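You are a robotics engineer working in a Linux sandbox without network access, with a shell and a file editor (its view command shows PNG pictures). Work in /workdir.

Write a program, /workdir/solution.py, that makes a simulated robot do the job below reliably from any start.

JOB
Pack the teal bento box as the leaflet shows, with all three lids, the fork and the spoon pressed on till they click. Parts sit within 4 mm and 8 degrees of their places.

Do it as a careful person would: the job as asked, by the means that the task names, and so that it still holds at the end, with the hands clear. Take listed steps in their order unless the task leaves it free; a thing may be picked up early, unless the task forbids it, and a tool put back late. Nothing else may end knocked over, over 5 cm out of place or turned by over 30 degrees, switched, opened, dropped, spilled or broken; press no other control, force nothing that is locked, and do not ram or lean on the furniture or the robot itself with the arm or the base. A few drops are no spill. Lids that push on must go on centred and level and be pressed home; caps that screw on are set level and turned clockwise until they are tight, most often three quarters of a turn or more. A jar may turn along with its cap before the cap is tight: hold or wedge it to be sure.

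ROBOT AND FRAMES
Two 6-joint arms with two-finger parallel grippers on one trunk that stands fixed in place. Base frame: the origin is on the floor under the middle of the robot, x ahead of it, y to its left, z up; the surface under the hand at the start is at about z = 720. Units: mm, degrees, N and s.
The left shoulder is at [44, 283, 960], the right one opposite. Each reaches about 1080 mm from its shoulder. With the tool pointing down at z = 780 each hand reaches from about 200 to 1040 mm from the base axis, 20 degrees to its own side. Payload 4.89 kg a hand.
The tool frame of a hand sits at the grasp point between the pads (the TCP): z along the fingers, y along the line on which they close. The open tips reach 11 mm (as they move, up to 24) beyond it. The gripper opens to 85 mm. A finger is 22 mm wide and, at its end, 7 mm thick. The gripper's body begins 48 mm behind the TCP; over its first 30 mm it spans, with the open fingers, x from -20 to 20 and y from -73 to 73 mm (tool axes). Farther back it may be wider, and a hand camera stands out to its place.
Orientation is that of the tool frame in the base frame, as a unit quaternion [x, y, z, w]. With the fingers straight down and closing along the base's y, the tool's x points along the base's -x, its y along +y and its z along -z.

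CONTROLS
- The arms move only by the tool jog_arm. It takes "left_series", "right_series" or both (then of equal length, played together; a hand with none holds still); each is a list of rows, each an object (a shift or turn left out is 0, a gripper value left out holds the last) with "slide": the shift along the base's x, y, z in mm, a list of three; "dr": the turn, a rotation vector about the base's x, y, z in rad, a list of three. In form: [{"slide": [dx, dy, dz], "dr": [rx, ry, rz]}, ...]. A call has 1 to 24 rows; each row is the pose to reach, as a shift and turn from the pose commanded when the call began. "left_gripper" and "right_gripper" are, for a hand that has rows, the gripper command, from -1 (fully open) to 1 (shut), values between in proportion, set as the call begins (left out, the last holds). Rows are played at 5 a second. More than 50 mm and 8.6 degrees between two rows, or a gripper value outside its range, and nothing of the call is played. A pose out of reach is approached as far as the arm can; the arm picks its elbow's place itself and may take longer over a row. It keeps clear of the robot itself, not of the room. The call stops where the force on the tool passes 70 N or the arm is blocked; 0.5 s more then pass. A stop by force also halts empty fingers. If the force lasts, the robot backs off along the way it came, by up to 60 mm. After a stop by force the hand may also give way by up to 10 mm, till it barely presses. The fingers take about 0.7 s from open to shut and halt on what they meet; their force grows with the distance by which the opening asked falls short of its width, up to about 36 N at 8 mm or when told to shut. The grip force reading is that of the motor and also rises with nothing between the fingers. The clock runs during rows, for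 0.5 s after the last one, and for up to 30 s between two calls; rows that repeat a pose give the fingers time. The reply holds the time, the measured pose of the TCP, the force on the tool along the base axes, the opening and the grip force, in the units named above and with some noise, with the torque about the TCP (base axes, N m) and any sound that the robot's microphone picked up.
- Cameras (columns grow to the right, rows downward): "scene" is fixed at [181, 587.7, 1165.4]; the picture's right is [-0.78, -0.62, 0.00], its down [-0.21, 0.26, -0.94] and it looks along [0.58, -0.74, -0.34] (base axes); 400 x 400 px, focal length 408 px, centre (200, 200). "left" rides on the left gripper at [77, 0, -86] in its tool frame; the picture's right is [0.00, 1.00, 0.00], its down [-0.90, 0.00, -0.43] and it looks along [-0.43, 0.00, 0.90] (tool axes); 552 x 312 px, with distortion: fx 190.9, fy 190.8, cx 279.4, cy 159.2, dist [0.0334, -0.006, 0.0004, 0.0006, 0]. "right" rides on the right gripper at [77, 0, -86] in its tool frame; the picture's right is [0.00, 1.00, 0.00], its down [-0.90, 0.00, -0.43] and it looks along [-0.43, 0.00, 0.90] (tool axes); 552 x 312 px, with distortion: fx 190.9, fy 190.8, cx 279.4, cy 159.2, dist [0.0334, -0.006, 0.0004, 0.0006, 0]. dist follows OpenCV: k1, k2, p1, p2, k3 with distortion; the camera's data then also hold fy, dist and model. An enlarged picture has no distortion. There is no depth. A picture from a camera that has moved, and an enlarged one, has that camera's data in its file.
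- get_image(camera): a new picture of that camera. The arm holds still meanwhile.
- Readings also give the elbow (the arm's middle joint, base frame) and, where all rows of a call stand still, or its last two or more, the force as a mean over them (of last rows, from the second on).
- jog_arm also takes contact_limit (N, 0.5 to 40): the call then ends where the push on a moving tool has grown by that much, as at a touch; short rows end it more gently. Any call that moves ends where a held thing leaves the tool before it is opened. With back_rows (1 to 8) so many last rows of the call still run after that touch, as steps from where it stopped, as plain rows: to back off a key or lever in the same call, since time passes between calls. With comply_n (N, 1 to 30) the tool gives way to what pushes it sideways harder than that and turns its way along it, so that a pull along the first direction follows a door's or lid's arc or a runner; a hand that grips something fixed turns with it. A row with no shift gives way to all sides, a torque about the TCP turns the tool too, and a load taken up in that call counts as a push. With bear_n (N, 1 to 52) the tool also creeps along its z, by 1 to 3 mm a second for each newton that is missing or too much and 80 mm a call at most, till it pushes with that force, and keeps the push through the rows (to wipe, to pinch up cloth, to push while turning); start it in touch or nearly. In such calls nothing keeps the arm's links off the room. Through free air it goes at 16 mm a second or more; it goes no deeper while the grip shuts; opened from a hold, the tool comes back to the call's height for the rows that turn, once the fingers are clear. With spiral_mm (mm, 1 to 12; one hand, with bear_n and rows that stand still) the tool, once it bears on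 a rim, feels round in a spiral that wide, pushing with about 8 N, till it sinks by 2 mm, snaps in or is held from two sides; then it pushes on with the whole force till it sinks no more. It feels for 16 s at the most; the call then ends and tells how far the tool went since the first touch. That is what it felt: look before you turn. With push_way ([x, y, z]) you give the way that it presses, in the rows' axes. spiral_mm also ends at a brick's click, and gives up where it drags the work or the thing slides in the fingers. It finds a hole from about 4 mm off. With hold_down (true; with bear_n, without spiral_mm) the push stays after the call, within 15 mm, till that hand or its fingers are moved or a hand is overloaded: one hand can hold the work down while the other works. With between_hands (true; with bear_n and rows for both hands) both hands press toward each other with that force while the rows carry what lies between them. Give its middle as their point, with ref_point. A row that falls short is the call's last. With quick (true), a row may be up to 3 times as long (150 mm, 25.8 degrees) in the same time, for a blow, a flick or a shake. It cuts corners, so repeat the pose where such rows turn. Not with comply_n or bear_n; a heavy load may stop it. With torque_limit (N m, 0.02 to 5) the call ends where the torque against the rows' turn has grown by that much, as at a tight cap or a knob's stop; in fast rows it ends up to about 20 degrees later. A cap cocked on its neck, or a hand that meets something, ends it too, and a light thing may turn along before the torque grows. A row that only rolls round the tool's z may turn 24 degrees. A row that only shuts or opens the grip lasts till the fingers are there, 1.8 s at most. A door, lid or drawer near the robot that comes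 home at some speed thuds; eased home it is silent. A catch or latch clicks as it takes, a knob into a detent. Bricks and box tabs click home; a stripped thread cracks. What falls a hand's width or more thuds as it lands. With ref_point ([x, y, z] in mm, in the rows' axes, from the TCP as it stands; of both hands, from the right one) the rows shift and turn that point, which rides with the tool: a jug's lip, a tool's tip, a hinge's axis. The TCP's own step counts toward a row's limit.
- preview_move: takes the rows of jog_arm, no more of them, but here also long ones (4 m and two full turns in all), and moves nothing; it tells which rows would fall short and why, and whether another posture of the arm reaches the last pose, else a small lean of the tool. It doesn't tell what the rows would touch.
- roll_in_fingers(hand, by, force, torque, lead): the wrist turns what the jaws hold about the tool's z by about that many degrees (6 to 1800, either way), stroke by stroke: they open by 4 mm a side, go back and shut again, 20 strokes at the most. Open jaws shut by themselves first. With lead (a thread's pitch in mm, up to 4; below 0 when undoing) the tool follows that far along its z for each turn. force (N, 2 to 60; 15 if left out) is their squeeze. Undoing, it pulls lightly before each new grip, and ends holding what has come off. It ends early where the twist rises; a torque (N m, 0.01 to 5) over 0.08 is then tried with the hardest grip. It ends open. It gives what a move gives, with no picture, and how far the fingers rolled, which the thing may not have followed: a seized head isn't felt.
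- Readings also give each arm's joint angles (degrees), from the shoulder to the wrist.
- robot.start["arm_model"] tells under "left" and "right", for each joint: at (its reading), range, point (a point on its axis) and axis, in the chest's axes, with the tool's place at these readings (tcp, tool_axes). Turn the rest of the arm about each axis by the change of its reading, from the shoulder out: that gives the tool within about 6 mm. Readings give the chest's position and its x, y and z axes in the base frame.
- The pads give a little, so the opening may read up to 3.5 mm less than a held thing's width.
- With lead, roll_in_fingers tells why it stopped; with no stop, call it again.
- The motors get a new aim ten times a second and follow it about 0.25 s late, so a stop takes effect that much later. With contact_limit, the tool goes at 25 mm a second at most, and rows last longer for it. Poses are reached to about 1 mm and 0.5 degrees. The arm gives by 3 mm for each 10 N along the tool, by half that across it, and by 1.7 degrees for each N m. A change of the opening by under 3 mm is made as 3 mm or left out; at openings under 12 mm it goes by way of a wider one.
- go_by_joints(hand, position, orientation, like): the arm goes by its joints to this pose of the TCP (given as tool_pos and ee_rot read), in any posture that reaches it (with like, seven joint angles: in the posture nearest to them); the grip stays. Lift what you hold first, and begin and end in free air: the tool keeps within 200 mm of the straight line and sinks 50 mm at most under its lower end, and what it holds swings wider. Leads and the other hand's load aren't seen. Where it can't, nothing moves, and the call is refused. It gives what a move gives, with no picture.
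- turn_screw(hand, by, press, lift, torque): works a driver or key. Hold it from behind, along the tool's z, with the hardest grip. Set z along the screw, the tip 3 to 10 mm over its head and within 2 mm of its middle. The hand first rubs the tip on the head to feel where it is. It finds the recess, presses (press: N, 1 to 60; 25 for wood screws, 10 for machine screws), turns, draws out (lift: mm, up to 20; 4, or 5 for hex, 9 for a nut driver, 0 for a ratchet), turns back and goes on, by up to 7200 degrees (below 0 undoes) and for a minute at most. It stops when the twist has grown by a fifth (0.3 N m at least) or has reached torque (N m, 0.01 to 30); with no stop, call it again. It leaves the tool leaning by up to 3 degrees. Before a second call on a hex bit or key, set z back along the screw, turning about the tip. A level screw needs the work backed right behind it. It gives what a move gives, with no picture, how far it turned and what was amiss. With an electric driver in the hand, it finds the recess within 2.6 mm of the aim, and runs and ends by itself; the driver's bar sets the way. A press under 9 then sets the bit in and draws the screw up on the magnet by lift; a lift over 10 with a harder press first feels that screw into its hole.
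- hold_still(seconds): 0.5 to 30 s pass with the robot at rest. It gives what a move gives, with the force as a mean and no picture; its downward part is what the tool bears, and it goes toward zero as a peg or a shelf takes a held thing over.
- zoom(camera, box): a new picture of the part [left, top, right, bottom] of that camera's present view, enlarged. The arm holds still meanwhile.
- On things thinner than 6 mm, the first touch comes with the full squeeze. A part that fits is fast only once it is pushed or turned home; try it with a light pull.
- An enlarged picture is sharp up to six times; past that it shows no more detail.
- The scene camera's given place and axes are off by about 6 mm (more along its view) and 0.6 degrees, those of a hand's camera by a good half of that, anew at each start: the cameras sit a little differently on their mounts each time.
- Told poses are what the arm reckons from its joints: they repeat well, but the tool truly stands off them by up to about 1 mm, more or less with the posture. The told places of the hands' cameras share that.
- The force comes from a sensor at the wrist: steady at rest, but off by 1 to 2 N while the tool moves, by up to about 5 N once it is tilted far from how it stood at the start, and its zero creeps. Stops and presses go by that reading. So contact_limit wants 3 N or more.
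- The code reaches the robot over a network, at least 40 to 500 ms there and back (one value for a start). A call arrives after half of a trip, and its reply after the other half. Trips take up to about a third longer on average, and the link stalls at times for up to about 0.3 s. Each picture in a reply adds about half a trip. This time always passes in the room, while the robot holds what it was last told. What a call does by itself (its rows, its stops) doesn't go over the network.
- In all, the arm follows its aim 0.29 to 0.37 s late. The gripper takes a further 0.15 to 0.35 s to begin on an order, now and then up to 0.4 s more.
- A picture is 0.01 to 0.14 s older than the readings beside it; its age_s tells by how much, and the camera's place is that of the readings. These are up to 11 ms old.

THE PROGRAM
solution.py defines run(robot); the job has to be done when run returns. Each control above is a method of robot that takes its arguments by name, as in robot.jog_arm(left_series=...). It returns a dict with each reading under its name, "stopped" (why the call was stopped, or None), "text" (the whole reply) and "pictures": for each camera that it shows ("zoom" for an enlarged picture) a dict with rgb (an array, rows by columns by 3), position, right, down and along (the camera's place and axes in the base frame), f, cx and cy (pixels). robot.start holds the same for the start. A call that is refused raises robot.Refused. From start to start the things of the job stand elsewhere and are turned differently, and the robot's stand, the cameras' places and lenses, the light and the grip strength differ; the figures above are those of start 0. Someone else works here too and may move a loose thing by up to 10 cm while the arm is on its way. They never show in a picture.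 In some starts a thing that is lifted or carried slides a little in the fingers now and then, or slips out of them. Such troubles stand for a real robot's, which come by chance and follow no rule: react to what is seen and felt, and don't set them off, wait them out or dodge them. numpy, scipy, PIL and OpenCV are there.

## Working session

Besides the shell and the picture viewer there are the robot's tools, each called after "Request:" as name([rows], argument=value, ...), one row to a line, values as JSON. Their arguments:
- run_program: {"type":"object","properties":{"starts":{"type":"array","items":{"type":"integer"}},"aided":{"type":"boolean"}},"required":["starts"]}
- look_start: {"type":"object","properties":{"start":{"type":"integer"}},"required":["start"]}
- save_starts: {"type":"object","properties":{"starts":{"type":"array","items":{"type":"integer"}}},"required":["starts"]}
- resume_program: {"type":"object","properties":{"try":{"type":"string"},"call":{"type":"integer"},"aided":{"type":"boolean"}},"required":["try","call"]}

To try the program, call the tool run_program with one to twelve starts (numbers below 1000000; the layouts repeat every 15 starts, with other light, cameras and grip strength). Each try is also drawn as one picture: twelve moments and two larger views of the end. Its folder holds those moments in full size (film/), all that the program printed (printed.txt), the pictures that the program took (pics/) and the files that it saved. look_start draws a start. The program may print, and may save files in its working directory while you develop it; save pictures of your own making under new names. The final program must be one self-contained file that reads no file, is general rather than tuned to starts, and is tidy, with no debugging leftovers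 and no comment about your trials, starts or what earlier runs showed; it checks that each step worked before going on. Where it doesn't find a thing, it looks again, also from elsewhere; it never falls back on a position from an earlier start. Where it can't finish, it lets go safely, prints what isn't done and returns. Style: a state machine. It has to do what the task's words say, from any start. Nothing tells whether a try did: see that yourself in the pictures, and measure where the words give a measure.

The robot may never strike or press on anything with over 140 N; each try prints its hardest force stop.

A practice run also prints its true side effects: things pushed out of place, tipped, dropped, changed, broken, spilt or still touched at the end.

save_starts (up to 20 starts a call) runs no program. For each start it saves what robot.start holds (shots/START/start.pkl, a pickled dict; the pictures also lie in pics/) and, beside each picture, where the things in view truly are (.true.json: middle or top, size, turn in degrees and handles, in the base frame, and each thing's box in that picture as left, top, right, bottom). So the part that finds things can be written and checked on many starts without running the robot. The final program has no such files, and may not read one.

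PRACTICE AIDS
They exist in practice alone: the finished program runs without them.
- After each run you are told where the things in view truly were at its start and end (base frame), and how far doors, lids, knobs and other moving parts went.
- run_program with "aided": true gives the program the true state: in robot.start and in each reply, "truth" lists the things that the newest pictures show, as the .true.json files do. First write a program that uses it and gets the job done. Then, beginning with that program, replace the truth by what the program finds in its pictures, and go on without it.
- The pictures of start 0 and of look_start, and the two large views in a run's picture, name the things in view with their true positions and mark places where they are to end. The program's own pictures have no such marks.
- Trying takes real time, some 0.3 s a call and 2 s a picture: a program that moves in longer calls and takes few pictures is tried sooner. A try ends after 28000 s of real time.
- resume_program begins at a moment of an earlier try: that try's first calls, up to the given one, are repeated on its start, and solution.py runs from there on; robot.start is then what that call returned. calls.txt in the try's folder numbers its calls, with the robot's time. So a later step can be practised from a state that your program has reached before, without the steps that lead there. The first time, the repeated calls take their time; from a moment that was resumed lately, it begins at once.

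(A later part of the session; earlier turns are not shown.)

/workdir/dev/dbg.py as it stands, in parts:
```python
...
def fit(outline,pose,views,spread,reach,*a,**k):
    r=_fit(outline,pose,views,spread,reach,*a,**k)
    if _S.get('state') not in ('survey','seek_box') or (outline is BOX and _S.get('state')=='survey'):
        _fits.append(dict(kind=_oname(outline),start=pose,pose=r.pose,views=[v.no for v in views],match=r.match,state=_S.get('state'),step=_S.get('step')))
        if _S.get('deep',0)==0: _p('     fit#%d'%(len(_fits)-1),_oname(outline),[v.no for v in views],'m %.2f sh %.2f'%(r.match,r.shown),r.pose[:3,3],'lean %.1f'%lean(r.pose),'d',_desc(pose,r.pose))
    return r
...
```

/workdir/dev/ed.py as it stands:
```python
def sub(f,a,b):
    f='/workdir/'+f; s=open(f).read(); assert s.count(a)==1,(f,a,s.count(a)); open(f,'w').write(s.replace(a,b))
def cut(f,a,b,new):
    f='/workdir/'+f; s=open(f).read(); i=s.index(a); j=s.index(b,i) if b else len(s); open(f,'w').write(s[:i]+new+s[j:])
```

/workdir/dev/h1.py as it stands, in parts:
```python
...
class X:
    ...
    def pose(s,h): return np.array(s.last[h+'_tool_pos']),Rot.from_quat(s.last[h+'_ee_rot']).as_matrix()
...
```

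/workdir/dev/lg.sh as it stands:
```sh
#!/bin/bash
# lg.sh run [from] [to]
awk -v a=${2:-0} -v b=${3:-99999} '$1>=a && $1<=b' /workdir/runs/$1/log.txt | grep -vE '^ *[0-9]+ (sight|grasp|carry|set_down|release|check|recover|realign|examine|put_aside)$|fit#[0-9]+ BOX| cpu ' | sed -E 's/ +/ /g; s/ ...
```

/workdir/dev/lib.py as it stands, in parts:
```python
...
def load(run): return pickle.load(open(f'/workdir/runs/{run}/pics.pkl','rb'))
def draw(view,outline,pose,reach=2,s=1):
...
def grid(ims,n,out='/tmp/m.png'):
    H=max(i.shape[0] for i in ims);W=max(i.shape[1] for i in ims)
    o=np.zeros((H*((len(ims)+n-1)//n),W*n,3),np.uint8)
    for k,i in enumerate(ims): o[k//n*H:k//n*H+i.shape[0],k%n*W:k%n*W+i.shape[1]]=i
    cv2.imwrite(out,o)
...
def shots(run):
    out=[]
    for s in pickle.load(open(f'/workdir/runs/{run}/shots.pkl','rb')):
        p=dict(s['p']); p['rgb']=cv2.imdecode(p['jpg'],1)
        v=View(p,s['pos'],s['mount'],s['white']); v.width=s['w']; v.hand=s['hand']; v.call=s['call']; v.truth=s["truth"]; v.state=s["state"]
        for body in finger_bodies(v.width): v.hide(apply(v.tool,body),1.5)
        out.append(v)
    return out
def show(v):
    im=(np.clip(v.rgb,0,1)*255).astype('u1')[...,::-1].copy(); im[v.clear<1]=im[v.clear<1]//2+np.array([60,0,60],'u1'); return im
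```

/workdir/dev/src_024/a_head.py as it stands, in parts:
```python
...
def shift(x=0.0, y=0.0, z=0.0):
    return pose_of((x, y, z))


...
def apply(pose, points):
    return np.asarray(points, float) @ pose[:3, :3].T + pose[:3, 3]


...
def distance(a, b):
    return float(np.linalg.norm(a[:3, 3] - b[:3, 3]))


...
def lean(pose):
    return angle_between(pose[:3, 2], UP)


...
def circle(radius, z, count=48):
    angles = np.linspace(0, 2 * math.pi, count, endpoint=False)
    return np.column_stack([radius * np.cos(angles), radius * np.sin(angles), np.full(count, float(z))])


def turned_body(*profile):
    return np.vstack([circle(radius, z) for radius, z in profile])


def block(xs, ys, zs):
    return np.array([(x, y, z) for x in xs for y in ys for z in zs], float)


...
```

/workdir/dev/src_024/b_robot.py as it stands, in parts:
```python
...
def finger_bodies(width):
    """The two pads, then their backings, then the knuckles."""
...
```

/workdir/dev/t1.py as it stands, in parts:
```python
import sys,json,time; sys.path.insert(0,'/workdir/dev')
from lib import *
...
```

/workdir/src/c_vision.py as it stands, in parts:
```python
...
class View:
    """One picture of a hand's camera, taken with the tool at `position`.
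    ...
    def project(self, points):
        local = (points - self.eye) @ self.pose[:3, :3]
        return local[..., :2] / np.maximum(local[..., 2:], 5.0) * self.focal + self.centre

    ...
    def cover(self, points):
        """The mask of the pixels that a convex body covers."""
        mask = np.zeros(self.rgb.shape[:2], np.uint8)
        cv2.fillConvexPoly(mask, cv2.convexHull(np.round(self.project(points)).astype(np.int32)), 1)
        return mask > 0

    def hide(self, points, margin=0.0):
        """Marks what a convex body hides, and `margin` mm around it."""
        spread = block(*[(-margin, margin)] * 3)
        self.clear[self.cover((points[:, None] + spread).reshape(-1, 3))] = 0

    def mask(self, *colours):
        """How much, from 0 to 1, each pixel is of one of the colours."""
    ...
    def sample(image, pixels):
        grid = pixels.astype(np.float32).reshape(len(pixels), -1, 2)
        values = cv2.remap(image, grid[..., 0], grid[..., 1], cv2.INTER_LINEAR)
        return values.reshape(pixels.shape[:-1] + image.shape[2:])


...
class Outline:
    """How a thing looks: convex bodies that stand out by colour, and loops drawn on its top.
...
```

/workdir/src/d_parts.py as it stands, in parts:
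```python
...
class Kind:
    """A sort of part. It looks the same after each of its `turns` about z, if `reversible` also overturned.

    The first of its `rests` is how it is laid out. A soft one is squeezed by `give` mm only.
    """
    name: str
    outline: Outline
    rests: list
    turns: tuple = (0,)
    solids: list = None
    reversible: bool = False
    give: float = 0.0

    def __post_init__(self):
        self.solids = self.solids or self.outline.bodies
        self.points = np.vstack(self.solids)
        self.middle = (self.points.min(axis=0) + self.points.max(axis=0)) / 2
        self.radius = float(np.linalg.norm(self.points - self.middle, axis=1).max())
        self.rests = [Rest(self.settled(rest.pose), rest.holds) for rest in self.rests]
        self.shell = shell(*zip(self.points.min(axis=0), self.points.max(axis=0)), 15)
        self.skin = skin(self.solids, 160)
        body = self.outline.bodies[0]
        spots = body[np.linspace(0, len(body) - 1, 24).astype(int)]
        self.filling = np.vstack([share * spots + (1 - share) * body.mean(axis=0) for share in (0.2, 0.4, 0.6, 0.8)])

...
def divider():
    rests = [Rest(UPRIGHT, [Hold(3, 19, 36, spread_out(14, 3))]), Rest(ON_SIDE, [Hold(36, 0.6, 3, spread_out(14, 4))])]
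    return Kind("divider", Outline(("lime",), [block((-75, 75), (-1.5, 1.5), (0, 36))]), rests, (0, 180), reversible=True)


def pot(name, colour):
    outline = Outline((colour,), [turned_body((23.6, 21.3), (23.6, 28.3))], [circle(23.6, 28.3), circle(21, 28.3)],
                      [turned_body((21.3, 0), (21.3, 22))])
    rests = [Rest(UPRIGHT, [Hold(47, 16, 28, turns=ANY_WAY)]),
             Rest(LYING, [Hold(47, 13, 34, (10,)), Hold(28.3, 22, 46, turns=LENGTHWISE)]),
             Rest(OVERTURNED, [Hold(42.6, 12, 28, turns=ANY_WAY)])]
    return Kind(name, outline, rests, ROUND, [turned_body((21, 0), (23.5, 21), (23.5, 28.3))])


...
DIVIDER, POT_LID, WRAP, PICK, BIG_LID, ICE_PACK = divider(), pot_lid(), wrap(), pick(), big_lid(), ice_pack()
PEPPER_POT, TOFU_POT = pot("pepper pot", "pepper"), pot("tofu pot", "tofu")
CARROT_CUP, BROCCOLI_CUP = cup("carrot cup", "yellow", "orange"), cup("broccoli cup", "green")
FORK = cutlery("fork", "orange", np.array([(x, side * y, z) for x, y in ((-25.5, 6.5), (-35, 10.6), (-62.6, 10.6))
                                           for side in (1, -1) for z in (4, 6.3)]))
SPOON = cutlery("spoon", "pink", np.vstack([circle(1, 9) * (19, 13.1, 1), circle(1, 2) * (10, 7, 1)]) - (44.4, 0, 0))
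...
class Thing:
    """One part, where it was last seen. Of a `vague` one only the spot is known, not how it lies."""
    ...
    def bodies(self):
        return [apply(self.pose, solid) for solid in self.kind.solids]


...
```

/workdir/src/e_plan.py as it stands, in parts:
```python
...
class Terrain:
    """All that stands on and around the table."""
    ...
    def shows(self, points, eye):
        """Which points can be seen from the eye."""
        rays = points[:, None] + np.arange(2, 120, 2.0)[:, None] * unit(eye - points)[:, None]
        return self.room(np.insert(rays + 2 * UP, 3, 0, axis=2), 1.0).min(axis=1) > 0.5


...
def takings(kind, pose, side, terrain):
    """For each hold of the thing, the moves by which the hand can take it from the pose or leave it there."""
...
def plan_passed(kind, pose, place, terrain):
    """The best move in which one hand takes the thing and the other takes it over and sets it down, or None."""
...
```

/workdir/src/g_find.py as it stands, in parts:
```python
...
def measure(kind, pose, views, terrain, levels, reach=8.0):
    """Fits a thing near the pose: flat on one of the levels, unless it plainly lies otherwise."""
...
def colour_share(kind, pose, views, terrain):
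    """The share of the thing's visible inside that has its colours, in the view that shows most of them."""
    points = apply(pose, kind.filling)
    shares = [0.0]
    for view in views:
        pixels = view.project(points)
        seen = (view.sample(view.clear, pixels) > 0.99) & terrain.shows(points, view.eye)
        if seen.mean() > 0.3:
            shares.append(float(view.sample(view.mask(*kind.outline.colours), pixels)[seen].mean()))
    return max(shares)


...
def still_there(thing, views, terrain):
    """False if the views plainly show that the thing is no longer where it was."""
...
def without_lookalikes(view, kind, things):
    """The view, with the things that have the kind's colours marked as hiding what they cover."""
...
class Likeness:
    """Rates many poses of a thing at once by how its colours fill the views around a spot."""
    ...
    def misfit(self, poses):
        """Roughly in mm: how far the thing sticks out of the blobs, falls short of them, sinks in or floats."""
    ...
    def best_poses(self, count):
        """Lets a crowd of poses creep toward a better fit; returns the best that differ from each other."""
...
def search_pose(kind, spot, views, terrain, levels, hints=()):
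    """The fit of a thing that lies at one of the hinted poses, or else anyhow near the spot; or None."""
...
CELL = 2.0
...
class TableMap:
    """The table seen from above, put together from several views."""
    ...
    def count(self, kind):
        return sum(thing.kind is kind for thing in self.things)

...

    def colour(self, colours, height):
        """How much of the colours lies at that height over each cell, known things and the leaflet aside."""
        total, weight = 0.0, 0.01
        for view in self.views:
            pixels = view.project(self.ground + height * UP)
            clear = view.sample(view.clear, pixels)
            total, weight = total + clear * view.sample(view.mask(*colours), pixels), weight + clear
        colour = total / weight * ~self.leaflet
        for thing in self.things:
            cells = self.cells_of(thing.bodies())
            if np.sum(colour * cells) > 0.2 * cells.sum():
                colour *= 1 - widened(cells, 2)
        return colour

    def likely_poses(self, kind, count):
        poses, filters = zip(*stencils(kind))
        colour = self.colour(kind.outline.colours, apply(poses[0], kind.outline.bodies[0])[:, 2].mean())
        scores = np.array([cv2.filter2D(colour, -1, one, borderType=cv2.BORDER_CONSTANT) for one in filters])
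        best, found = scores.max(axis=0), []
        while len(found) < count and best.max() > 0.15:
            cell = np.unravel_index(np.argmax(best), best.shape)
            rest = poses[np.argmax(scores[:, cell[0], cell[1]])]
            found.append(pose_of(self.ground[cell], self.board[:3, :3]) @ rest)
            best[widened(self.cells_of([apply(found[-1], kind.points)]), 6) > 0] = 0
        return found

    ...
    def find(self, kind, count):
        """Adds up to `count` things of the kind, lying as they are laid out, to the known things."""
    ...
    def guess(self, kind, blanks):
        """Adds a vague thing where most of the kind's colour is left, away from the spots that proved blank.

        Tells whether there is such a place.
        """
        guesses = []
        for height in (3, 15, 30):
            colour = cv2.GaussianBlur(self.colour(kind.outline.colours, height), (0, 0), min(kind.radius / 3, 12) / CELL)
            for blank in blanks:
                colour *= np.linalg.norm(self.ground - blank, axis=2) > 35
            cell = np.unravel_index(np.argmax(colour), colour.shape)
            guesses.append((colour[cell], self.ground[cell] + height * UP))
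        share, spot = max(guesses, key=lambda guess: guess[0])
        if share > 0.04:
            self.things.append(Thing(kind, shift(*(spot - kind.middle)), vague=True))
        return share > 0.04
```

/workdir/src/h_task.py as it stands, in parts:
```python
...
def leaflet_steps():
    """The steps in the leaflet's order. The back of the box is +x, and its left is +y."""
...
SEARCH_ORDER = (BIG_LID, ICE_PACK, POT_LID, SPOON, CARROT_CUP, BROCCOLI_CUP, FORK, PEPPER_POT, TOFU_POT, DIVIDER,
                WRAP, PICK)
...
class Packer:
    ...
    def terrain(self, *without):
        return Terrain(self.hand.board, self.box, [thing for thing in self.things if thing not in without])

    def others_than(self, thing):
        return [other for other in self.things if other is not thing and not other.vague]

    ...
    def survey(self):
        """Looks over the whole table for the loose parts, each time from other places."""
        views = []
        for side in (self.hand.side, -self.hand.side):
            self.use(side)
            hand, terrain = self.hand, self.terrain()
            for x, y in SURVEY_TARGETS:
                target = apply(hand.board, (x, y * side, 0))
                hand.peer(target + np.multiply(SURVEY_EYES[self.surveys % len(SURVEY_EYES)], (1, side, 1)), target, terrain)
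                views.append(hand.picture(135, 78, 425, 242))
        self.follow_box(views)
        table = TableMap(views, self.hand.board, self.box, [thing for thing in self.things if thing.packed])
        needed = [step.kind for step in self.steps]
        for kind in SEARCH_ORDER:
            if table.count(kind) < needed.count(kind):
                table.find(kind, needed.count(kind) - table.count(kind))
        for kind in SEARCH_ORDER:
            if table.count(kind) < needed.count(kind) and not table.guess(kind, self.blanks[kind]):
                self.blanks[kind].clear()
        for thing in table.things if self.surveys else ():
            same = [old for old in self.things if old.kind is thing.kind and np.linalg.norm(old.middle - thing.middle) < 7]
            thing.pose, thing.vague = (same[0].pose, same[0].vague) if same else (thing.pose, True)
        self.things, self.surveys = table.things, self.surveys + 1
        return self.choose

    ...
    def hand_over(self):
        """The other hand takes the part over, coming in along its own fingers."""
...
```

```bash
cd /workdir; for a in "202 560 790" "204 560 700" "204 700 916"; do set -- $a; echo "=== $1"; awk -v a=$2 -v b=$3 '$1>=a && $1<=b' runs/025_start$1/log.txt | grep -E "INJECT|examined|=====|-> (sight|grasp)|found|believ|!!|judged" | grep -v "injected" | sed -E 's/ +/ /g; s/TRUE \w+ /TRUE /' | cut -c1-125 | head -15; done; python - <<'E'
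import sys; sys.path.insert(0,'/workdir/dev')
from lib import *
ims=[]
for run,n in (('025_start201',-1),('025_start202',-1),('025_start206',-1),('025_start209',-1),('025_start207',-1),('025_start210',-1),('025_start211',-1),('025_start204',-1)):
    V=shots(run); S=pickle.load(open(f'/workdir/runs/{run}/searches.pkl','rb'))[n]
    im=cv2.resize(show(V[S['views'][1]]),None,fx=.75,fy=.75); cv2.putText(im,run[-3:],(3,14),0,.5,(0,0,255),2); ims.append(im)
grid(ims,4)
E
```

```text
=== 202
 564 INJECT pick f 0.53 [795.2 -23.9 808.9] box [-102.1 106.2 80.3]
 587 found [('pick', 812, -57, 733)]
 595 examined pick judge [811.5 -58.3 735.5] lean 90 TRUE food pick [812.0, -59.0, 735.0] 88 167.0
 595 judged pick [ 48.8 -19.4 90. ] False -> choose
 603 judged pick [ 48.8 -19.4 90. ] False -> choose
 603 -> sight wrap
 622 judged wrap False -> choose
 622 ===== front wrap try 4 R cost 3.8 w 42 room 14.0 tilt 0 0 [724.9 23.8 741.9]
 636 judged wrap [1. 0. 0.] True -> choose
 636 -> grasp wrap
 651 judged wrap False -> choose
 651 ===== front wrap try 5 R cost 3.8 w 42 room 14.0 tilt 0 0 [725.9 24.5 741.9]
 665 judged wrap [0.6 0. 0. ] True -> choose
 665 -> grasp wrap
 680 judged wrap False -> choose
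=== 204
 580 found [('pick', 903, 58, 752)]
 591 examined pick judge [904.4 58.7 750.7] lean 180 TRUE food pick [904.0, 59.0, 750.0] 180 59.0
 591 judged pick [ 32.9 -4. 180. ] False -> choose
 599 judged pick [ 32.9 -4. 180. ] False -> choose
 599 -> sight wrap
 608 !! Blocked('stopped in row 5 (left hand): the held thing left the tool; the commanded pose is now the measured one')
 629 found [('wrap', 933, 44, 747), ('pick', 917, 54, 742)]
 639 examined wrap judge [932.9 44.5 745.8] lean 0 TRUE wrap [933.0, 45.0, 746.0] 0 134.0
 639 judged wrap [ 1. -0. 0.] True -> choose
 647 examined pick judge [904.3 58.6 751. ] lean 180 TRUE food pick [904.0, 59.0, 750.0] 180 59.0
 647 judged pick [ 31.9 -3.8 180. ] False -> choose
 655 judged pick [ 31.9 -3.8 180. ] False -> choose
 655 -> sight wrap
 665 !! Blocked('stopped in row 8 (left hand): the held thing left the tool; the commanded pose is now the measured one')
 689 found [('wrap', 849, 114, 742), ('pick', 905, 60, 740)]
=== 204
 700 examined pick judge [904.3 58.7 754.5] lean 180 TRUE food pick [904.0, 59.0, 750.0] 180 59.0
 700 judged pick False -> choose
 708 judged pick False -> choose
 708 ===== back wrap try 6 L cost 8.0 staged w 12.7 room 3.2 tilt 8 8 [904.3 58.7 754.5]
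 724 judged pick False -> choose
 732 examined wrap judge [849. 114.2 741.8] lean 0 TRUE wrap [849.0, 114.0, 742.0] 0 160.0
 732 judged wrap [109.6 -4. 0. ] False -> choose
 732 ===== back wrap try 8 L cost 7.5 w 42 room 13.9 tilt 16 16 [849. 114.2 741.8]
 747 judged wrap [ 1. -0. 0.] True -> choose
 748 ===== back wrap's pick try 8 R cost 15.9 staged w 12.7 room 14.0 tilt 0 2 [691.8 144.9 735.7]
 766 judged pick [230.8 -19.4 90. ] False -> choose
 767 ===== back wrap's pick try 9 L cost 11.4 w 12.7 room 14.0 tilt 56 34 [720.6 130.4 735.4]
 782 judged pick [ 0.6 -0. 0. ] True -> choose
 782 ===== front wrap's pick try 1 L cost 2.5 staged w 12.7 room 14.0 tilt 0 0 [768.4 105.7 746.5]
 800 judged pick [167.1 -8.2 180. ] False -> choosebash:  9043 Killed                     python - <<'E'
import sys; sys.path.insert(0,'/workdir/dev')
from lib import *
ims=[]
for run,n in (('025_start201',-1),('025_start202',-1),('025_start206',-1),('025_start209',-1),('025_start207',-1),('025_start210',-1),('025_start211',-1),('025_start204',-1)):
    V=shots(run); S=pickle.load(open(f'/workdir/runs/{run}/searches.pkl','rb'))[n]
    im=cv2.resize(show(V[S['views'][1]]),None,fx=.75,fy=.75); cv2.putText(im,run[-3:],(3,14),0,.5,(0,0,255),2); ims.append(im)
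grid(ims,4)
E
```

View /tmp/m.png

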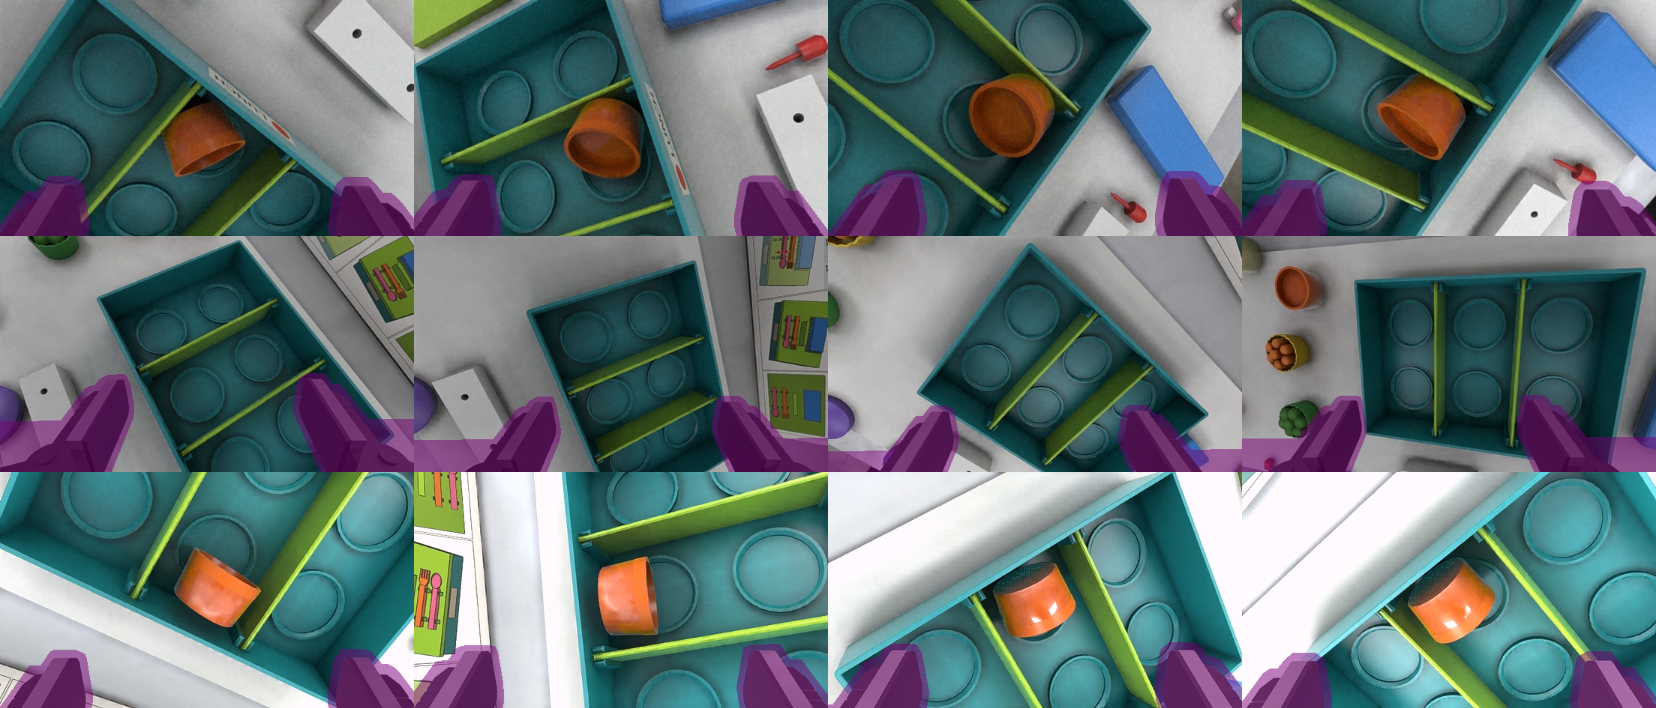

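```bash
cd /workdir; grep -n "def shots" -A14 dev/lib.py
```

```text
67:def shots(run):
68-    out=[]
69-    for s in pickle.load(open(f'/workdir/runs/{run}/shots.pkl','rb')):
70-        p=dict(s['p']); p['rgb']=cv2.imdecode(p['jpg'],1)
71-        v=View(p,s['pos'],s['mount'],s['white']); v.width=s['w']; v.hand=s['hand']; v.call=s['call']; v.truth=s["truth"]; v.state=s["state"]
72-        for body in finger_bodies(v.width): v.hide(apply(v.tool,body),1.5)
73-        out.append(v)
74-    return out
75-def show(v):
76-    im=(np.clip(v.rgb,0,1)*255).astype('u1')[...,::-1].copy(); im[v.clear<1]=im[v.clear<1]//2+np.array([60,0,60],'u1'); return im
```

```bash
cd /workdir; python - <<'E'
import sys; sys.path.insert(0,'/workdir/dev')
from ed import *
cut('dev/lib.py','def shots(run):','def show(v)','''class shots:
    def __init__(self,run): self.S=pickle.load(open(f'/workdir/runs/{run}/shots.pkl','rb'))
    def __len__(self): return len(self.S)
    def __getitem__(self,i):
        if isinstance(i,slice): return [self[j] for j in range(*i.indices(len(self)))]
        s=self.S[i]; p=dict(s['p']); p['rgb']=cv2.imdecode(p['jpg'],1)
        v=View(p,s['pos'],s['mount'],s['white']); v.width=s['w']; v.hand=s['hand']; v.call=s['call']; v.truth=s["truth"]; v.state=s["state"]
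        for body in finger_bodies(v.width): v.hide(apply(v.tool,body),1.5)
        return v
def pk(run,name): return pickle.load(open(f'/workdir/runs/{run}/{name}.pkl','rb'))
''')
E
python - <<'E'
import sys; sys.path.insert(0,'/workdir/dev')
from lib import *
ims=[]
for run,n in (('025_start201',-1),('025_start202',-1),('025_start206',-1),('025_start209',-1),('025_start207',-1),('025_start210',-1),('025_start211',-1),('025_start204',-3)):
    V=shots(run); S=pk(run,'searches')[n]
    im=cv2.resize(show(V[S['views'][1]]),None,fx=.75,fy=.75); cv2.putText(im,run[-3:],(3,14),0,.5,(0,0,255),2); ims.append(im)
grid(ims,4)
E
```

```text
(no output)
```

View /tmp/m.png

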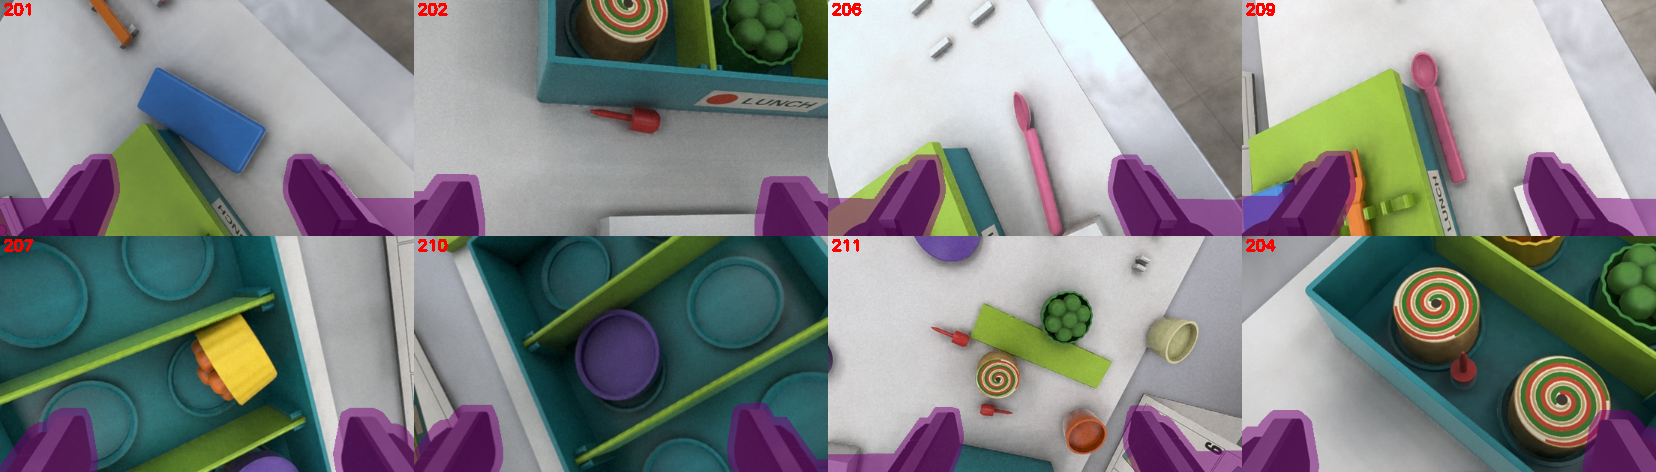

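```bash
cd /workdir
cat > dev/t11.py <<'E'
import sys,time; sys.path.insert(0,'/workdir/dev')
from lib import *
NAMES=dict(DIVIDER='divider',PEPPER_POT='pepper',TOFU_POT='tofu',POT_LID='pot lid',CARROT_CUP='carrot',BROCCOLI_CUP='broccoli',WRAP='wrap',PICK='pick',BIG_LID='bento lid',ICE_PACK='ice',FORK='fork',SPOON='spoon')
def case(run,i,V=None):
    s=pk(run,'searches')[i]; V=V or shots(run); kind=globals()[s['kind']]
    others=[Thing(globals()[k],p) for k,p in s['others']]; raw=[V[n] for n in s['views']]
    T=[t for v in raw for t in (v.truth or []) if NAMES[s['kind']] in t['name'] and 'centre' in t]
    T=min(T,key=lambda t:np.linalg.norm(np.array(t['centre'])-s['spot']),default=None)
    return s,kind,others,raw,T
def cases(pat):
    for d in sorted(glob.glob('/workdir/runs/'+pat)):
        run=d.split('/')[-1]; V=shots(run); seen=[]
        for i in range(len(pk(run,'searches'))):
            s,kind,others,raw,T=case(run,i,V)
            if T is None or any(k==s['kind'] and np.linalg.norm(np.array(T['centre'])-c)<3 for k,c in seen): continue
            seen.append((s['kind'],np.array(T['centre']))); yield run,i,s,kind,others,raw,T
if __name__=='__main__':
    n=0
    for pat in sys.argv[1:]:
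      for run,i,s,kind,others,raw,T in cases(pat):
        views=[without_lookalikes(v,kind,others) for v in raw]; t=time.time(); n+=1
        r=search_pose(kind,s['spot'],views,Terrain(s['board'],s['box'],others),s['levels'],s['hints'])
        if r is None: print(run,i,s['kind'],'NONE',T['centre'],T['tilt']); continue
        e=np.linalg.norm(apply(r.pose,kind.middle)-T['centre']); dl=abs(lean(r.pose)-T['tilt'])
        if kind.reversible: dl=min(dl,abs(180-lean(r.pose)-T['tilt']))
        if e>3.5 or dl>8 or r.match<0.45: print(run,i,s['kind'],'err %.1f lean %.0f true %.0f m %.2f'%(e,lean(r.pose),T['tilt'],r.match),T['centre'])
    print(n,'cases')
E
(python dev/t11.py '025_start20[0-5]' > /tmp/o1 2>&1 &  python dev/t11.py '025_start20[6-9]' '025_start21*' > /tmp/o2 2>&1; wait); cat /tmp/o1 /tmp/o2
python - <<'E'
import sys; sys.path.insert(0,'/workdir/dev')
from lib import *
for run,n in (('025_start203',56),('025_start208',40),('025_start208',12),('025_start203',13)):
    v=shots(run)[n]; h=v.hsv[(v.hsv[...,0]>5)&(v.hsv[...,0]<40)&(v.hsv[...,1]>0.5)]
    print(run,n,len(h),np.percentile(h[:,0],[5,25,50,75,95]) if len(h) else '',np.percentile(h[:,1],[5,50,95]) if len(h) else '')
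E
```

```text
025_start203 1 PEPPER_POT NONE [752.0, -43.0, 757.0] 55
025_start204 2 POT_LID NONE [935.0, -106.0, 760.0] 0
025_start205 0 DIVIDER NONE [848.0, 8.0, 751.0] 0
31 cases
025_start206 4 WRAP NONE [759.0, 63.0, 742.0] 0
025_start207 0 DIVIDER NONE [822.0, 37.0, 762.0] 88
025_start208 0 PEPPER_POT NONE [848.0, -125.0, 757.0] 96
025_start208 5 FORK NONE [697.0, -406.0, 741.0] 0
025_start210 0 POT_LID err 2.1 lean 0 true 180 m 0.86 [831.0, -188.0, 742.0]
23 cases
025_start203 56 8453 [15.31 19.28 21.14 24.03 28.79] [0.61 0.84 0.96]
025_start208 40 7382 [13.43 16.75 19.99 22.6  31.51] [0.53 0.7  0.86]
025_start208 12 3526 [15.66 17.02 19.68 25.85 35.94] [0.52 0.73 0.94]
025_start203 13 480 [14.09 29.33 32.61 36.58 39.11] [0.5  0.52 0.57]
```

```bash
cd /workdir; python - <<'E'
import sys; sys.path.insert(0,'/workdir/dev')
from t11 import *
# hue of pepper pot / fork / carrot pixels by situation
def hues(v,kind,pose,b=0):
    m=v.cover(apply(pose,kind.middle+0.75*(kind.outline.bodies[b]-kind.middle)))&(v.clear>0)
    return v.hsv[m]
for d in sorted(glob.glob('/workdir/runs/024_*'))[:6]:
    run=d.split('/')[-1]; V=shots(run); F=pk(run,'fits'); out=[]
    for k,st in (('PEPPER_POT','sight'),('PEPPER_POT','check'),('FORK','sight'),('FORK','check')):
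        f=[f for f in F if f['kind']==k and f['state']==st][-1]
        h=hues(V[f['views'][-1]],globals()[k],f['pose']); out.append('%s %s %s'%(k[0],st[0],np.percentile(h[:,0],[10,50,90]).round()))
    print(run[9:],*out)
ims=[]
for run,i in (('025_start204',2),('025_start206',4),('025_start207',0)):
    s,kind,others,raw,T=case(run,i); print(run,s['spot'],len(s['hints']))
    for v in raw[:2]:
        im=show(without_lookalikes(v,kind,others)); cv2.circle(im,tuple(v.project(s['spot']).astype(int).tolist()),4,(255,255,255),1); ims.append(cv2.resize(im,None,fx=.75,fy=.75))
s,kind,others,raw,T=case('025_start205',0)
T_=Terrain(s['board'],s['box'],others); views=[without_lookalikes(v,kind,others) for v in raw]
L=Likeness(kind,s['spot'],views,T_); print(len(L.sights),s['hints'][0][:3,3])
r=measure(kind,s['hints'][0],views,T_,[s['hints'][0][2,3]],4.0); print(r.match,r.shown,colour_share(kind,r.pose,views,T_))
ims+=[cv2.resize(draw(v,kind.outline,r.pose),None,fx=.75,fy=.75) for v in views[1:3]]
grid(ims,4)
E
```

```text
111 P s [ 9. 11. 19.] P c [10. 15. 20.] F s [23. 25. 25.] F c [24. 25. 26.]
126 P s [12. 14. 19.] P c [12. 14. 19.] F s [22. 24. 26.] F c [24. 26. 26.]
152 P s [ 8. 10. 18.] P c [ 8. 10. 19.] F s [24. 25. 26.] F c [25. 26. 26.]
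167 P s [11. 13. 19.] P c [10. 13. 19.] F s [24. 25. 25.] F c [24. 24. 25.]
37 P s [ 4. 14. 21.] P c [ 7. 10. 21.] F s [24. 25. 26.] F c [25. 26. 26.]
39 P s [15. 18. 20.] P c [ 9. 11. 20.] F s [23. 24. 25.] F c [24. 25. 26.]
025_start204 [ 969.15 -107.91  740.32] 0
025_start206 [822.19  97.85 741.82] 0
025_start207 [ 747.23 -352.32  748.02] 0
4 [846.92   7.19 733.11]
0.9812206572769953 0.494199535962877 0.3122699558734894
```

View /tmp/m.png

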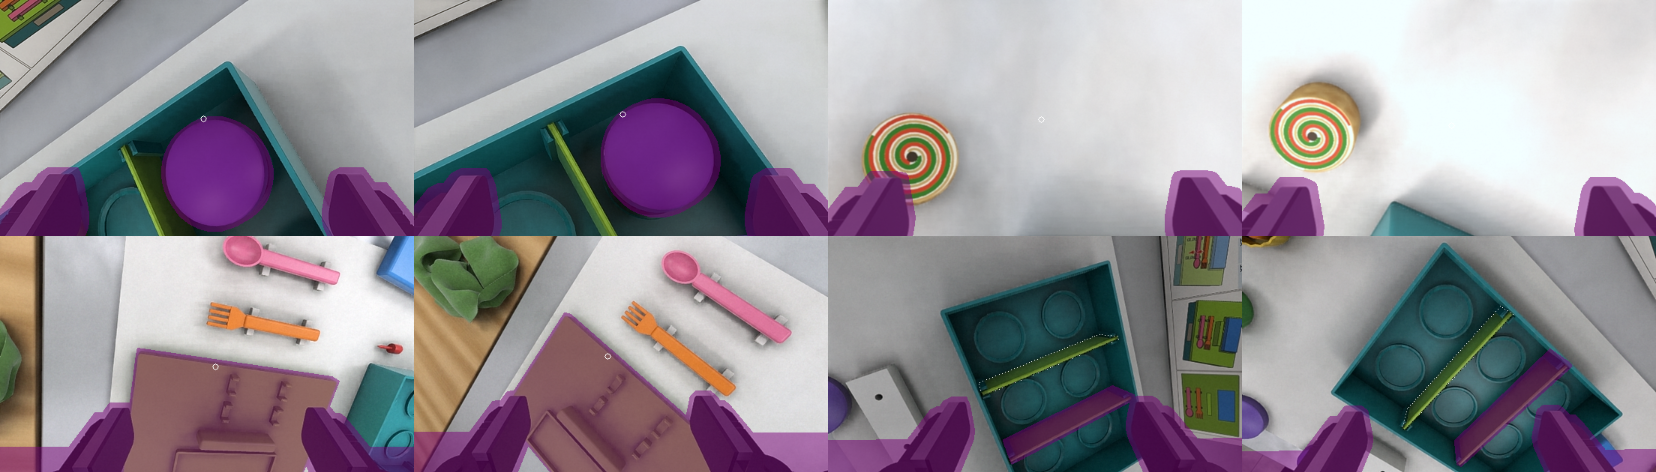

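```bash
cd /workdir
grep -h "PASS" runs/025_*/log.txt | cut -c1-120; grep -l hand_over runs/025_*/log.txt; s=$(grep -l hand_over runs/025_*/log.txt | head -1); n=$(grep hand_over $s | head -1 | awk '{print $1}'); W=150 dev/lg.sh $(basename $(dirname $s)) $((n-6)) $((n+28)) | head -30
cat > /tmp/a.py <<'E'
import sys,time; sys.path.insert(0,'/workdir/dev')
from lib import *
st=[s for s in pk('025_start211','states') if s['name']=='choose'][-1]
things=[Thing(globals()[k],p,v,q) for k,p,v,q in st['things']]
th=[t for t in things if t.kind is DIVIDER and not t.packed][0]; T=Terrain(st['board'],st['box'],[t for t in things if t is not th])
print(th.pose.round(2)); place=st['box']@shift(0,37,4)
for side in (1,-1):
    print(side,[(len(m),min(x.cost for x in m)) for m in takings(DIVIDER,th.pose,side,T)],[(len(m),min(x.cost for x in m)) for m in takings(DIVIDER,place,side,T)])
print(plan_passed(DIVIDER,th.pose,place,T))
E
python /tmp/a.py
```

```text
 413 ===== front wrap try 3 L cost 14.4  PASS w42s w 42 room 8.1 tilt 8 41 [840.7  52.9 749.7]
 117 ===== right divider try 4 L cost 12.4  PASS w3 w 36 room 11.4 tilt 3 44 [821.3  38.1 761.6]
 339 ===== carrot cup try 5 L cost 43.7  PASS w48s w 36 room 0.4 tilt 35 41 [842.4 -18.8 758.8]
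 378 ===== carrot cup try 7 L cost 31.9  PASS w48s w 36 room 1.2 tilt 43 41 [841.9 -18.5 758.9]
 420 ===== carrot cup try 9 L cost 31.0  PASS w48s w 36 room 1.1 tilt 36 41 [842.1 -18.5 758.9]
runs/025_start206/log.txt
runs/025_start207/log.txt
 413 ===== front wrap try 3 L cost 14.4 PASS w42s w 42 room 8.1 tilt 8 41 [840.7 52.9 749.7]
 415 l cl6 [841.1 56.3 763.3] F [0.7 -1.3 -1.3] w 55.2 0.1 
 416 l [841.1 56.3 763.4] F [0.8 -1.3 -1.3] w 39.9 1.9 
 419 fit#363 measure_held [132] m 100 100 *96 95 95 96 sh 0.58 [760.1 71. 800.6] lean 41.8 d [0. 0.1 -0.1] rot [0. -0. 0.]
 419 hand_over
 424 r cl6 [755.6 49.5 801.1] F [1.2 0.7 -0.2] w 58.5 0.0 
 432 fit#367 measure_held [133] m *0 0 0 0 0 0 sh 0.62 [820.1 99.1 777.1] lean 0.1 d [0. 0. 0.] rot [-0. -0. -0.]
 434 fit#373 measure_held [134] m *0 0 0 0 0 0 sh 0.61 [867.1 67.8 779.2] lean 0.1 d [0. 0. 0.] rot [-0. -0. -0.]
 436 r cl6 [818.9 98.6 765.2] F [0.3 -0.2 0.8] w 39.6 0.0 
 437 r cl5 [818.8 97.4 762.6] F [0.1 0.4 0.4] w 39.6 0.2 
 438 r [818.9 97.4 762.6] F [0.2 0.1 0.6] w 59.7 0.1 
 439 r [819.1 97.5 807.6] F [0.1 0.3 -0.7] w 59.7 0.0 
 439 left at [-0.1 -0.8 0.3] rot [0.1 0. -0.1]
 443 fit#384 measure [135, 136] m 0 0 0 0 0 *0 sh 1.00 [820.4 98.4 729.] lean 0.0 d [0. -0. -0.3] rot [-0.1 -0. 0.]
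 443 believable wrap False m 0.00 share 0.00
[[ -1.     0.    -0.08 863.5 ]
 [  0.08  -0.    -1.   135.52]
 [ -0.    -1.     0.   729.55]
 [  0.     0.     0.     1.  ]]
1 [] [(81, np.float64(1.8111049005552))]
-1 [] [(70, np.float64(1.265024787691878))]
None
```

```bash
cd /workdir; python - <<'E'
import sys; sys.path.insert(0,'/workdir/dev')
from t11 import *
s,kind,others,raw,T=case('025_start205',0)
T_=Terrain(s['board'],s['box'],others); views=[without_lookalikes(v,kind,others) for v in raw]
r=measure(kind,s['hints'][0],views,T_,[s['hints'][0][2,3]],4.0)
pts=apply(r.pose,kind.filling)
for v in views:
    px=v.project(pts); seen=(v.sample(v.clear,px)>.99)&T_.shows(pts,v.eye); h=v.sample(v.hsv,px)
    print(seen.mean().round(2),np.percentile(h[:,0],[10,50,90]),np.percentile(h[:,2],[10,50,90]),v.sample(v.mask('lime'),px).mean().round(2))
L=Likeness(kind,s['spot'],views,T_); print('misfit of truth',L.misfit(r.pose[None]))
for p in L.best_poses(4): 
    m=measure(kind,p,views,T_,s['levels'],4.0); print(apply(p,kind.middle),round(lean(p)),L.misfit(np.array([p,m.pose])),m.match)
for d in sorted(glob.glob('/workdir/runs/024_*'))[:5]:
    run=d.split('/')[-1]; V=shots(run); F=pk(run,'fits'); out=[]
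    for k,st in (('DIVIDER','check'),('BROCCOLI_CUP','check'),('TOFU_POT','check'),('CARROT_CUP','check')):
        f=[f for f in F if f['kind']==k and f['state']==st][-1]; v=V[f['views'][-1]]
        h=v.sample(v.hsv,v.project(apply(f['pose'],globals()[k].filling))); out.append('%s %s'%(k[:3],np.percentile(h[:,0],[10,50,90]).round()))
    print(run[9:],*out)
E
```

```text
1.0 [ 84.08  98.25 108.63] [0.22 0.31 0.39] 0.31
1.0 [ 82.86  99.16 108.84] [0.21 0.3  0.45] 0.3
1.0 [ 83.89  98.93 108.61] [0.25 0.34 0.48] 0.28
1.0 [ 84.64 100.78 115.59] [0.23 0.31 0.41] 0.3
misfit of truth [8.61]
[852.14   7.27 760.06] 1 [6.44 8.86] 0.9766355140186916
111 DIV [ 85. 100. 112.] BRO [101. 105. 117.] TOF [58. 61. 64.] CAR [21. 24. 37.]
126 DIV [ 87. 105. 122.] BRO [104. 106. 118.] TOF [60. 62. 65.] CAR [22. 24. 36.]
152 DIV [ 90. 103. 128.] BRO [103. 105. 108.] TOF [55. 60. 63.] CAR [22. 25. 37.]
167 DIV [ 88.  98. 124.] BRO [105. 107. 113.] TOF [56. 60. 63.] CAR [22. 25. 36.]
37 DIV [ 85. 104. 118.] BRO [102. 105. 116.] TOF [59. 62. 64.] CAR [22. 26. 44.]
```

```bash
cd /workdir; cat > /tmp/a.py <<'E'
import sys; sys.path.insert(0,'/workdir/dev')
from lib import *
import collections
R=collections.defaultdict(list)
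for d in sorted(glob.glob('/workdir/runs/024_*')):
    run=d.split('/')[-1]; V=shots(run); F=pk(run,'fits'); S=pk(run,'states'); seen={}
    for f in F:
        if f['kind'] in('DIVIDER','PEPPER_POT') and f['state'] in('sight','check','inspect'): seen[f['kind'],f['state'],tuple(f['views']),round(f['pose'][1,3]/30)]=f
    for (k,st,vs,_),f in seen.items():
        kind=globals()[k]; s=[s for s in S if s['shot']<=vs[0]][-1]; views=[V[n] for n in vs]
        T=Terrain(s['board'],s['box'],[Thing(globals()[a],p) for a,p,_,_ in s['things'] if a!=k or (k=='DIVIDER' and st!='check' and np.linalg.norm(p[:3,3]-f['pose'][:3,3])>15)])
        wide=replace(kind.outline,colours=kind.outline.colours+(('green',) if k=='DIVIDER' else ('orange',)))
        a,b=(fit(o,f['pose'],views,(3,3,2,0,0,3),4,T) for o in (kind.outline,wide))
        R[k,st].append((a.match,b.match,distance(a.pose,b.pose)))
for k,v in R.items():
    v=np.array(v); print(k,len(v),'narrow',np.percentile(v[:,0],[0,10,50]),'wide',np.percentile(v[:,1],[0,10,50]),'d',np.percentile(v[:,2],[50,90,100]))
E
python /tmp/a.py
```

```text
('DIVIDER', 'sight') 25 narrow [0.82 0.84 0.99] wide [0.82 0.84 0.99] d [0. 0. 0.]
('DIVIDER', 'check') 24 narrow [0.88 0.97 0.99] wide [0.96 0.99 1.  ] d [0.01 0.28 0.41]
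('DIVIDER', 'inspect') 57 narrow [0.57 0.64 0.96] wide [0.69 0.72 0.98] d [0.2  0.67 2.07]
('PEPPER_POT', 'sight') 13 narrow [0.   0.87 0.95] wide [0.   0.87 0.97] d [0.02 0.07 0.2 ]
('PEPPER_POT', 'check') 14 narrow [0.84 0.85 0.93] wide [0.85 0.95 0.96] d [0.05 0.07 0.07]
```

```bash
cd /workdir; cp -r src dev/src_025; python - <<'E'
import sys; sys.path.insert(0,'/workdir/dev')
from ed import *
# wide colours
sub('src/d_parts.py','''    The first of its `rests` is how it is laid out. A soft one is squeezed by `give` mm only.''','''    The first of its `rests` is how it is laid out; it then shows none of the `tints` that its colours
    take on in the box's shade. A soft one is squeezed by `give` mm only.''')
sub('src/d_parts.py','''    give: float = 0.0

''','''    give: float = 0.0
    tints: tuple = ()

''')
sub('src/d_parts.py','''        self.solids = self.solids or self.outline.bodies
''','''        self.colours, self.solids = self.outline.colours, self.solids or self.outline.bodies
        self.outline.colours += self.tints
''')
sub('src/d_parts.py','''    return Kind("divider", Outline(("lime",), [block((-75, 75), (-1.5, 1.5), (0, 36))]), rests, (0, 180), reversible=True)''',
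'''    outline = Outline(("lime",), [block((-75, 75), (-1.5, 1.5), (0, 36))])
    return Kind("divider", outline, rests, (0, 180), reversible=True, tints=("green",))''')
sub('src/d_parts.py','def pot(name, colour):','def pot(name, colour, *tints):')
sub('src/d_parts.py','[turned_body((21, 0), (23.5, 21), (23.5, 28.3))])','[turned_body((21, 0), (23.5, 21), (23.5, 28.3))], tints=tints)')
sub('src/d_parts.py','pot("pepper pot", "pepper")','pot("pepper pot", "pepper", "orange")')
sub('src/g_find.py','colour = self.colour(kind.outline.colours, apply(poses[0], kind.outline.bodies[0])[:, 2].mean())','colour = self.colour(self.views, kind.colours, apply(poses[0], kind.outline.bodies[0])[:, 2].mean())')
sub('src/g_find.py','def colour(self, colours, height):','def colour(self, views, colours, height):')
sub('src/g_find.py','''        for view in self.views:
            pixels = view.project(self.ground''','''        for view in views:
            pixels = view.project(self.ground''')
sub('src/g_find.py','''        guesses = []
        for height in (3, 15, 30):
            colour = cv2.GaussianBlur(self.colour(kind.outline.colours, height), (0, 0), min(kind.radius / 3, 12) / CELL)
''','''        views, guesses = [without_lookalikes(view, kind, self.things) for view in self.views], []
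        for height in (3, 15, 30):
            colour = self.colour(views, kind.outline.colours, height)
            colour = cv2.GaussianBlur(colour, (0, 0), min(kind.radius / 3, 12) / CELL)
''')
sub('src/h_task.py','''        table = TableMap(views, self.hand.board, self.box, [thing for thing in self.things if thing.packed])
''','''        known = [thing for thing in self.others_than(None) if thing.packed or still_there(thing, views, self.terrain(thing))]
        table = TableMap(views, self.hand.board, self.box, known)
''')
E
cat > dev/t12.py <<'E'
import sys,time; sys.path.insert(0,'/workdir/dev')
from t11 import *
# replay the later surveys: which things are lost, and are the guesses near the truth?
for pat in sys.argv[1:]:
  for d in sorted(glob.glob('/workdir/runs/'+pat)):
    run=d.split('/')[-1]; V=shots(run); done=[]
    for st in [s for s in pk(run,'states') if s['name']=='survey'][1:]:
        if st['shot']+8>len(V): continue
        views=V[st['shot']:st['shot']+8]; things=[Thing(globals()[k],p,v,q) for k,p,v,q in st['things']]
        key=(len(things),sum(t.packed for t in things))
        if done.count(key)>=2: continue
        done.append(key)
        known=[t for t in things if not t.vague and (t.packed or still_there(t,views,Terrain(st['board'],st['box'],[o for o in things if o is not t])))]
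        lost=[t.kind.name for t in things if not t.vague and t not in known]
        table=TableMap(views,st['board'],st['box'],known); needed=[s.kind for s in leaflet_steps()]
        for kind in SEARCH_ORDER:
            if table.count(kind)<needed.count(kind): table.find(kind,needed.count(kind)-table.count(kind))
        miss=[]
        for kind in SEARCH_ORDER:
            if table.count(kind)<needed.count(kind) and not table.guess(kind,[]): miss.append(kind.name)
        out=[]
        for t in table.things[len(known):]:
            nm=NAMES[[k for k in NAMES if globals()[k] is t.kind][0]]
            e=min([np.linalg.norm((np.array(x['centre'])-t.middle)[:2]) for v in views for x in v.truth or [] if nm in x['name'] and 'centre' in x],default=999)
            if e>(22 if t.vague else 6): out.append('%s%s off %.0f'%(t.kind.name,'?'*t.vague,e))
        if out or miss or len(lost)>1: print(run[-3:],st['call'],'lost',lost,out,miss)
E
(python dev/t12.py '025_start20[0-5]' > /tmp/o1 2>&1 &  python dev/t12.py '025_start20[6-9]' '025_start21*' > /tmp/o2 2>&1; wait); cat /tmp/o1 /tmp/o2 | cut -c1-200
```

```text
204 290 lost [] ['pot lid? off 24'] []
206 372 lost ['pick'] ['wrap? off 266'] []
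207 57 lost [] ['divider? off 259'] []
207 82 lost [] ['divider? off 35'] []
208 99 lost ['spoon'] ['spoon? off 43', 'fork? off 324'] []
208 125 lost [] ['fork? off 302'] []
211 125 lost [] ['divider? off 205'] []
```

```bash
cd /workdir
W=200 dev/lg.sh 025_start208 0 116 | grep found; python - <<'E'
import sys; sys.path.insert(0,'/workdir/dev')
from t11 import *
ims=[]
for run,call,nm in (('025_start208',99,'fork'),('025_start206',372,'wrap'),('025_start207',57,'divider'),('025_start211',125,'divider')):
    V=shots(run); st=[s for s in pk(run,'states') if s['name']=='survey' and s['call']==call][0]
    views=V[st['shot']:st['shot']+8]; things=[Thing(globals()[k],p,v,q) for k,p,v,q in st['things']]
    T=[np.array(x['centre']) for v in views for x in v.truth or [] if nm in x['name'] and 'centre' in x and (nm=='fork' or min(np.linalg.norm(t.middle-x['centre']) for t in things)>8)]
    c=T[0]; kind=dict(fork=FORK,wrap=WRAP,divider=DIVIDER)[nm]
    table=TableMap(views,st['board'],st['box'],[t for t in things if t.kind is not FORK or nm!='fork']); table.guess(kind,[]); g=table.things[-1].middle; print(run,c,g)
    for p in (c,g):
        v=min(views,key=lambda v:np.linalg.norm(v.project(p)-(276,130))); im=show(without_lookalikes(v,kind,things[:0]))
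        cv2.circle(im,tuple(v.project(p).astype(int).tolist()),9,(0,0,255),1); ims.append(cv2.resize(im,None,fx=.75,fy=.75))
grid(ims,4)
E
```

```text
 45 found [('big li', 822, -468, 747), ('ice pa', 637, -213, 738), ('pot li', 645, 175, 734), ('pot li', 717, 43, 733), ('spoon', 636, -406, 739), ('carrot', 619, 29, 747), ('brocco', 797, 160, 747), 
 116 found [('spoon', 638, -448, 744), ('fork', 847, -120, 740), ('pepper', 851, -130, 767)]
025_start208 [ 697. -406.  741.] [ 847.55 -119.41  740.15]
025_start206 [841.  53. 749.] [ 861.04 -259.82  744.15]
025_start207 [822.  37. 762.] [ 804.6  -221.52  754.62]
025_start211 [862. 119. 730.] [ 843.48 -371.07  751.51]
```

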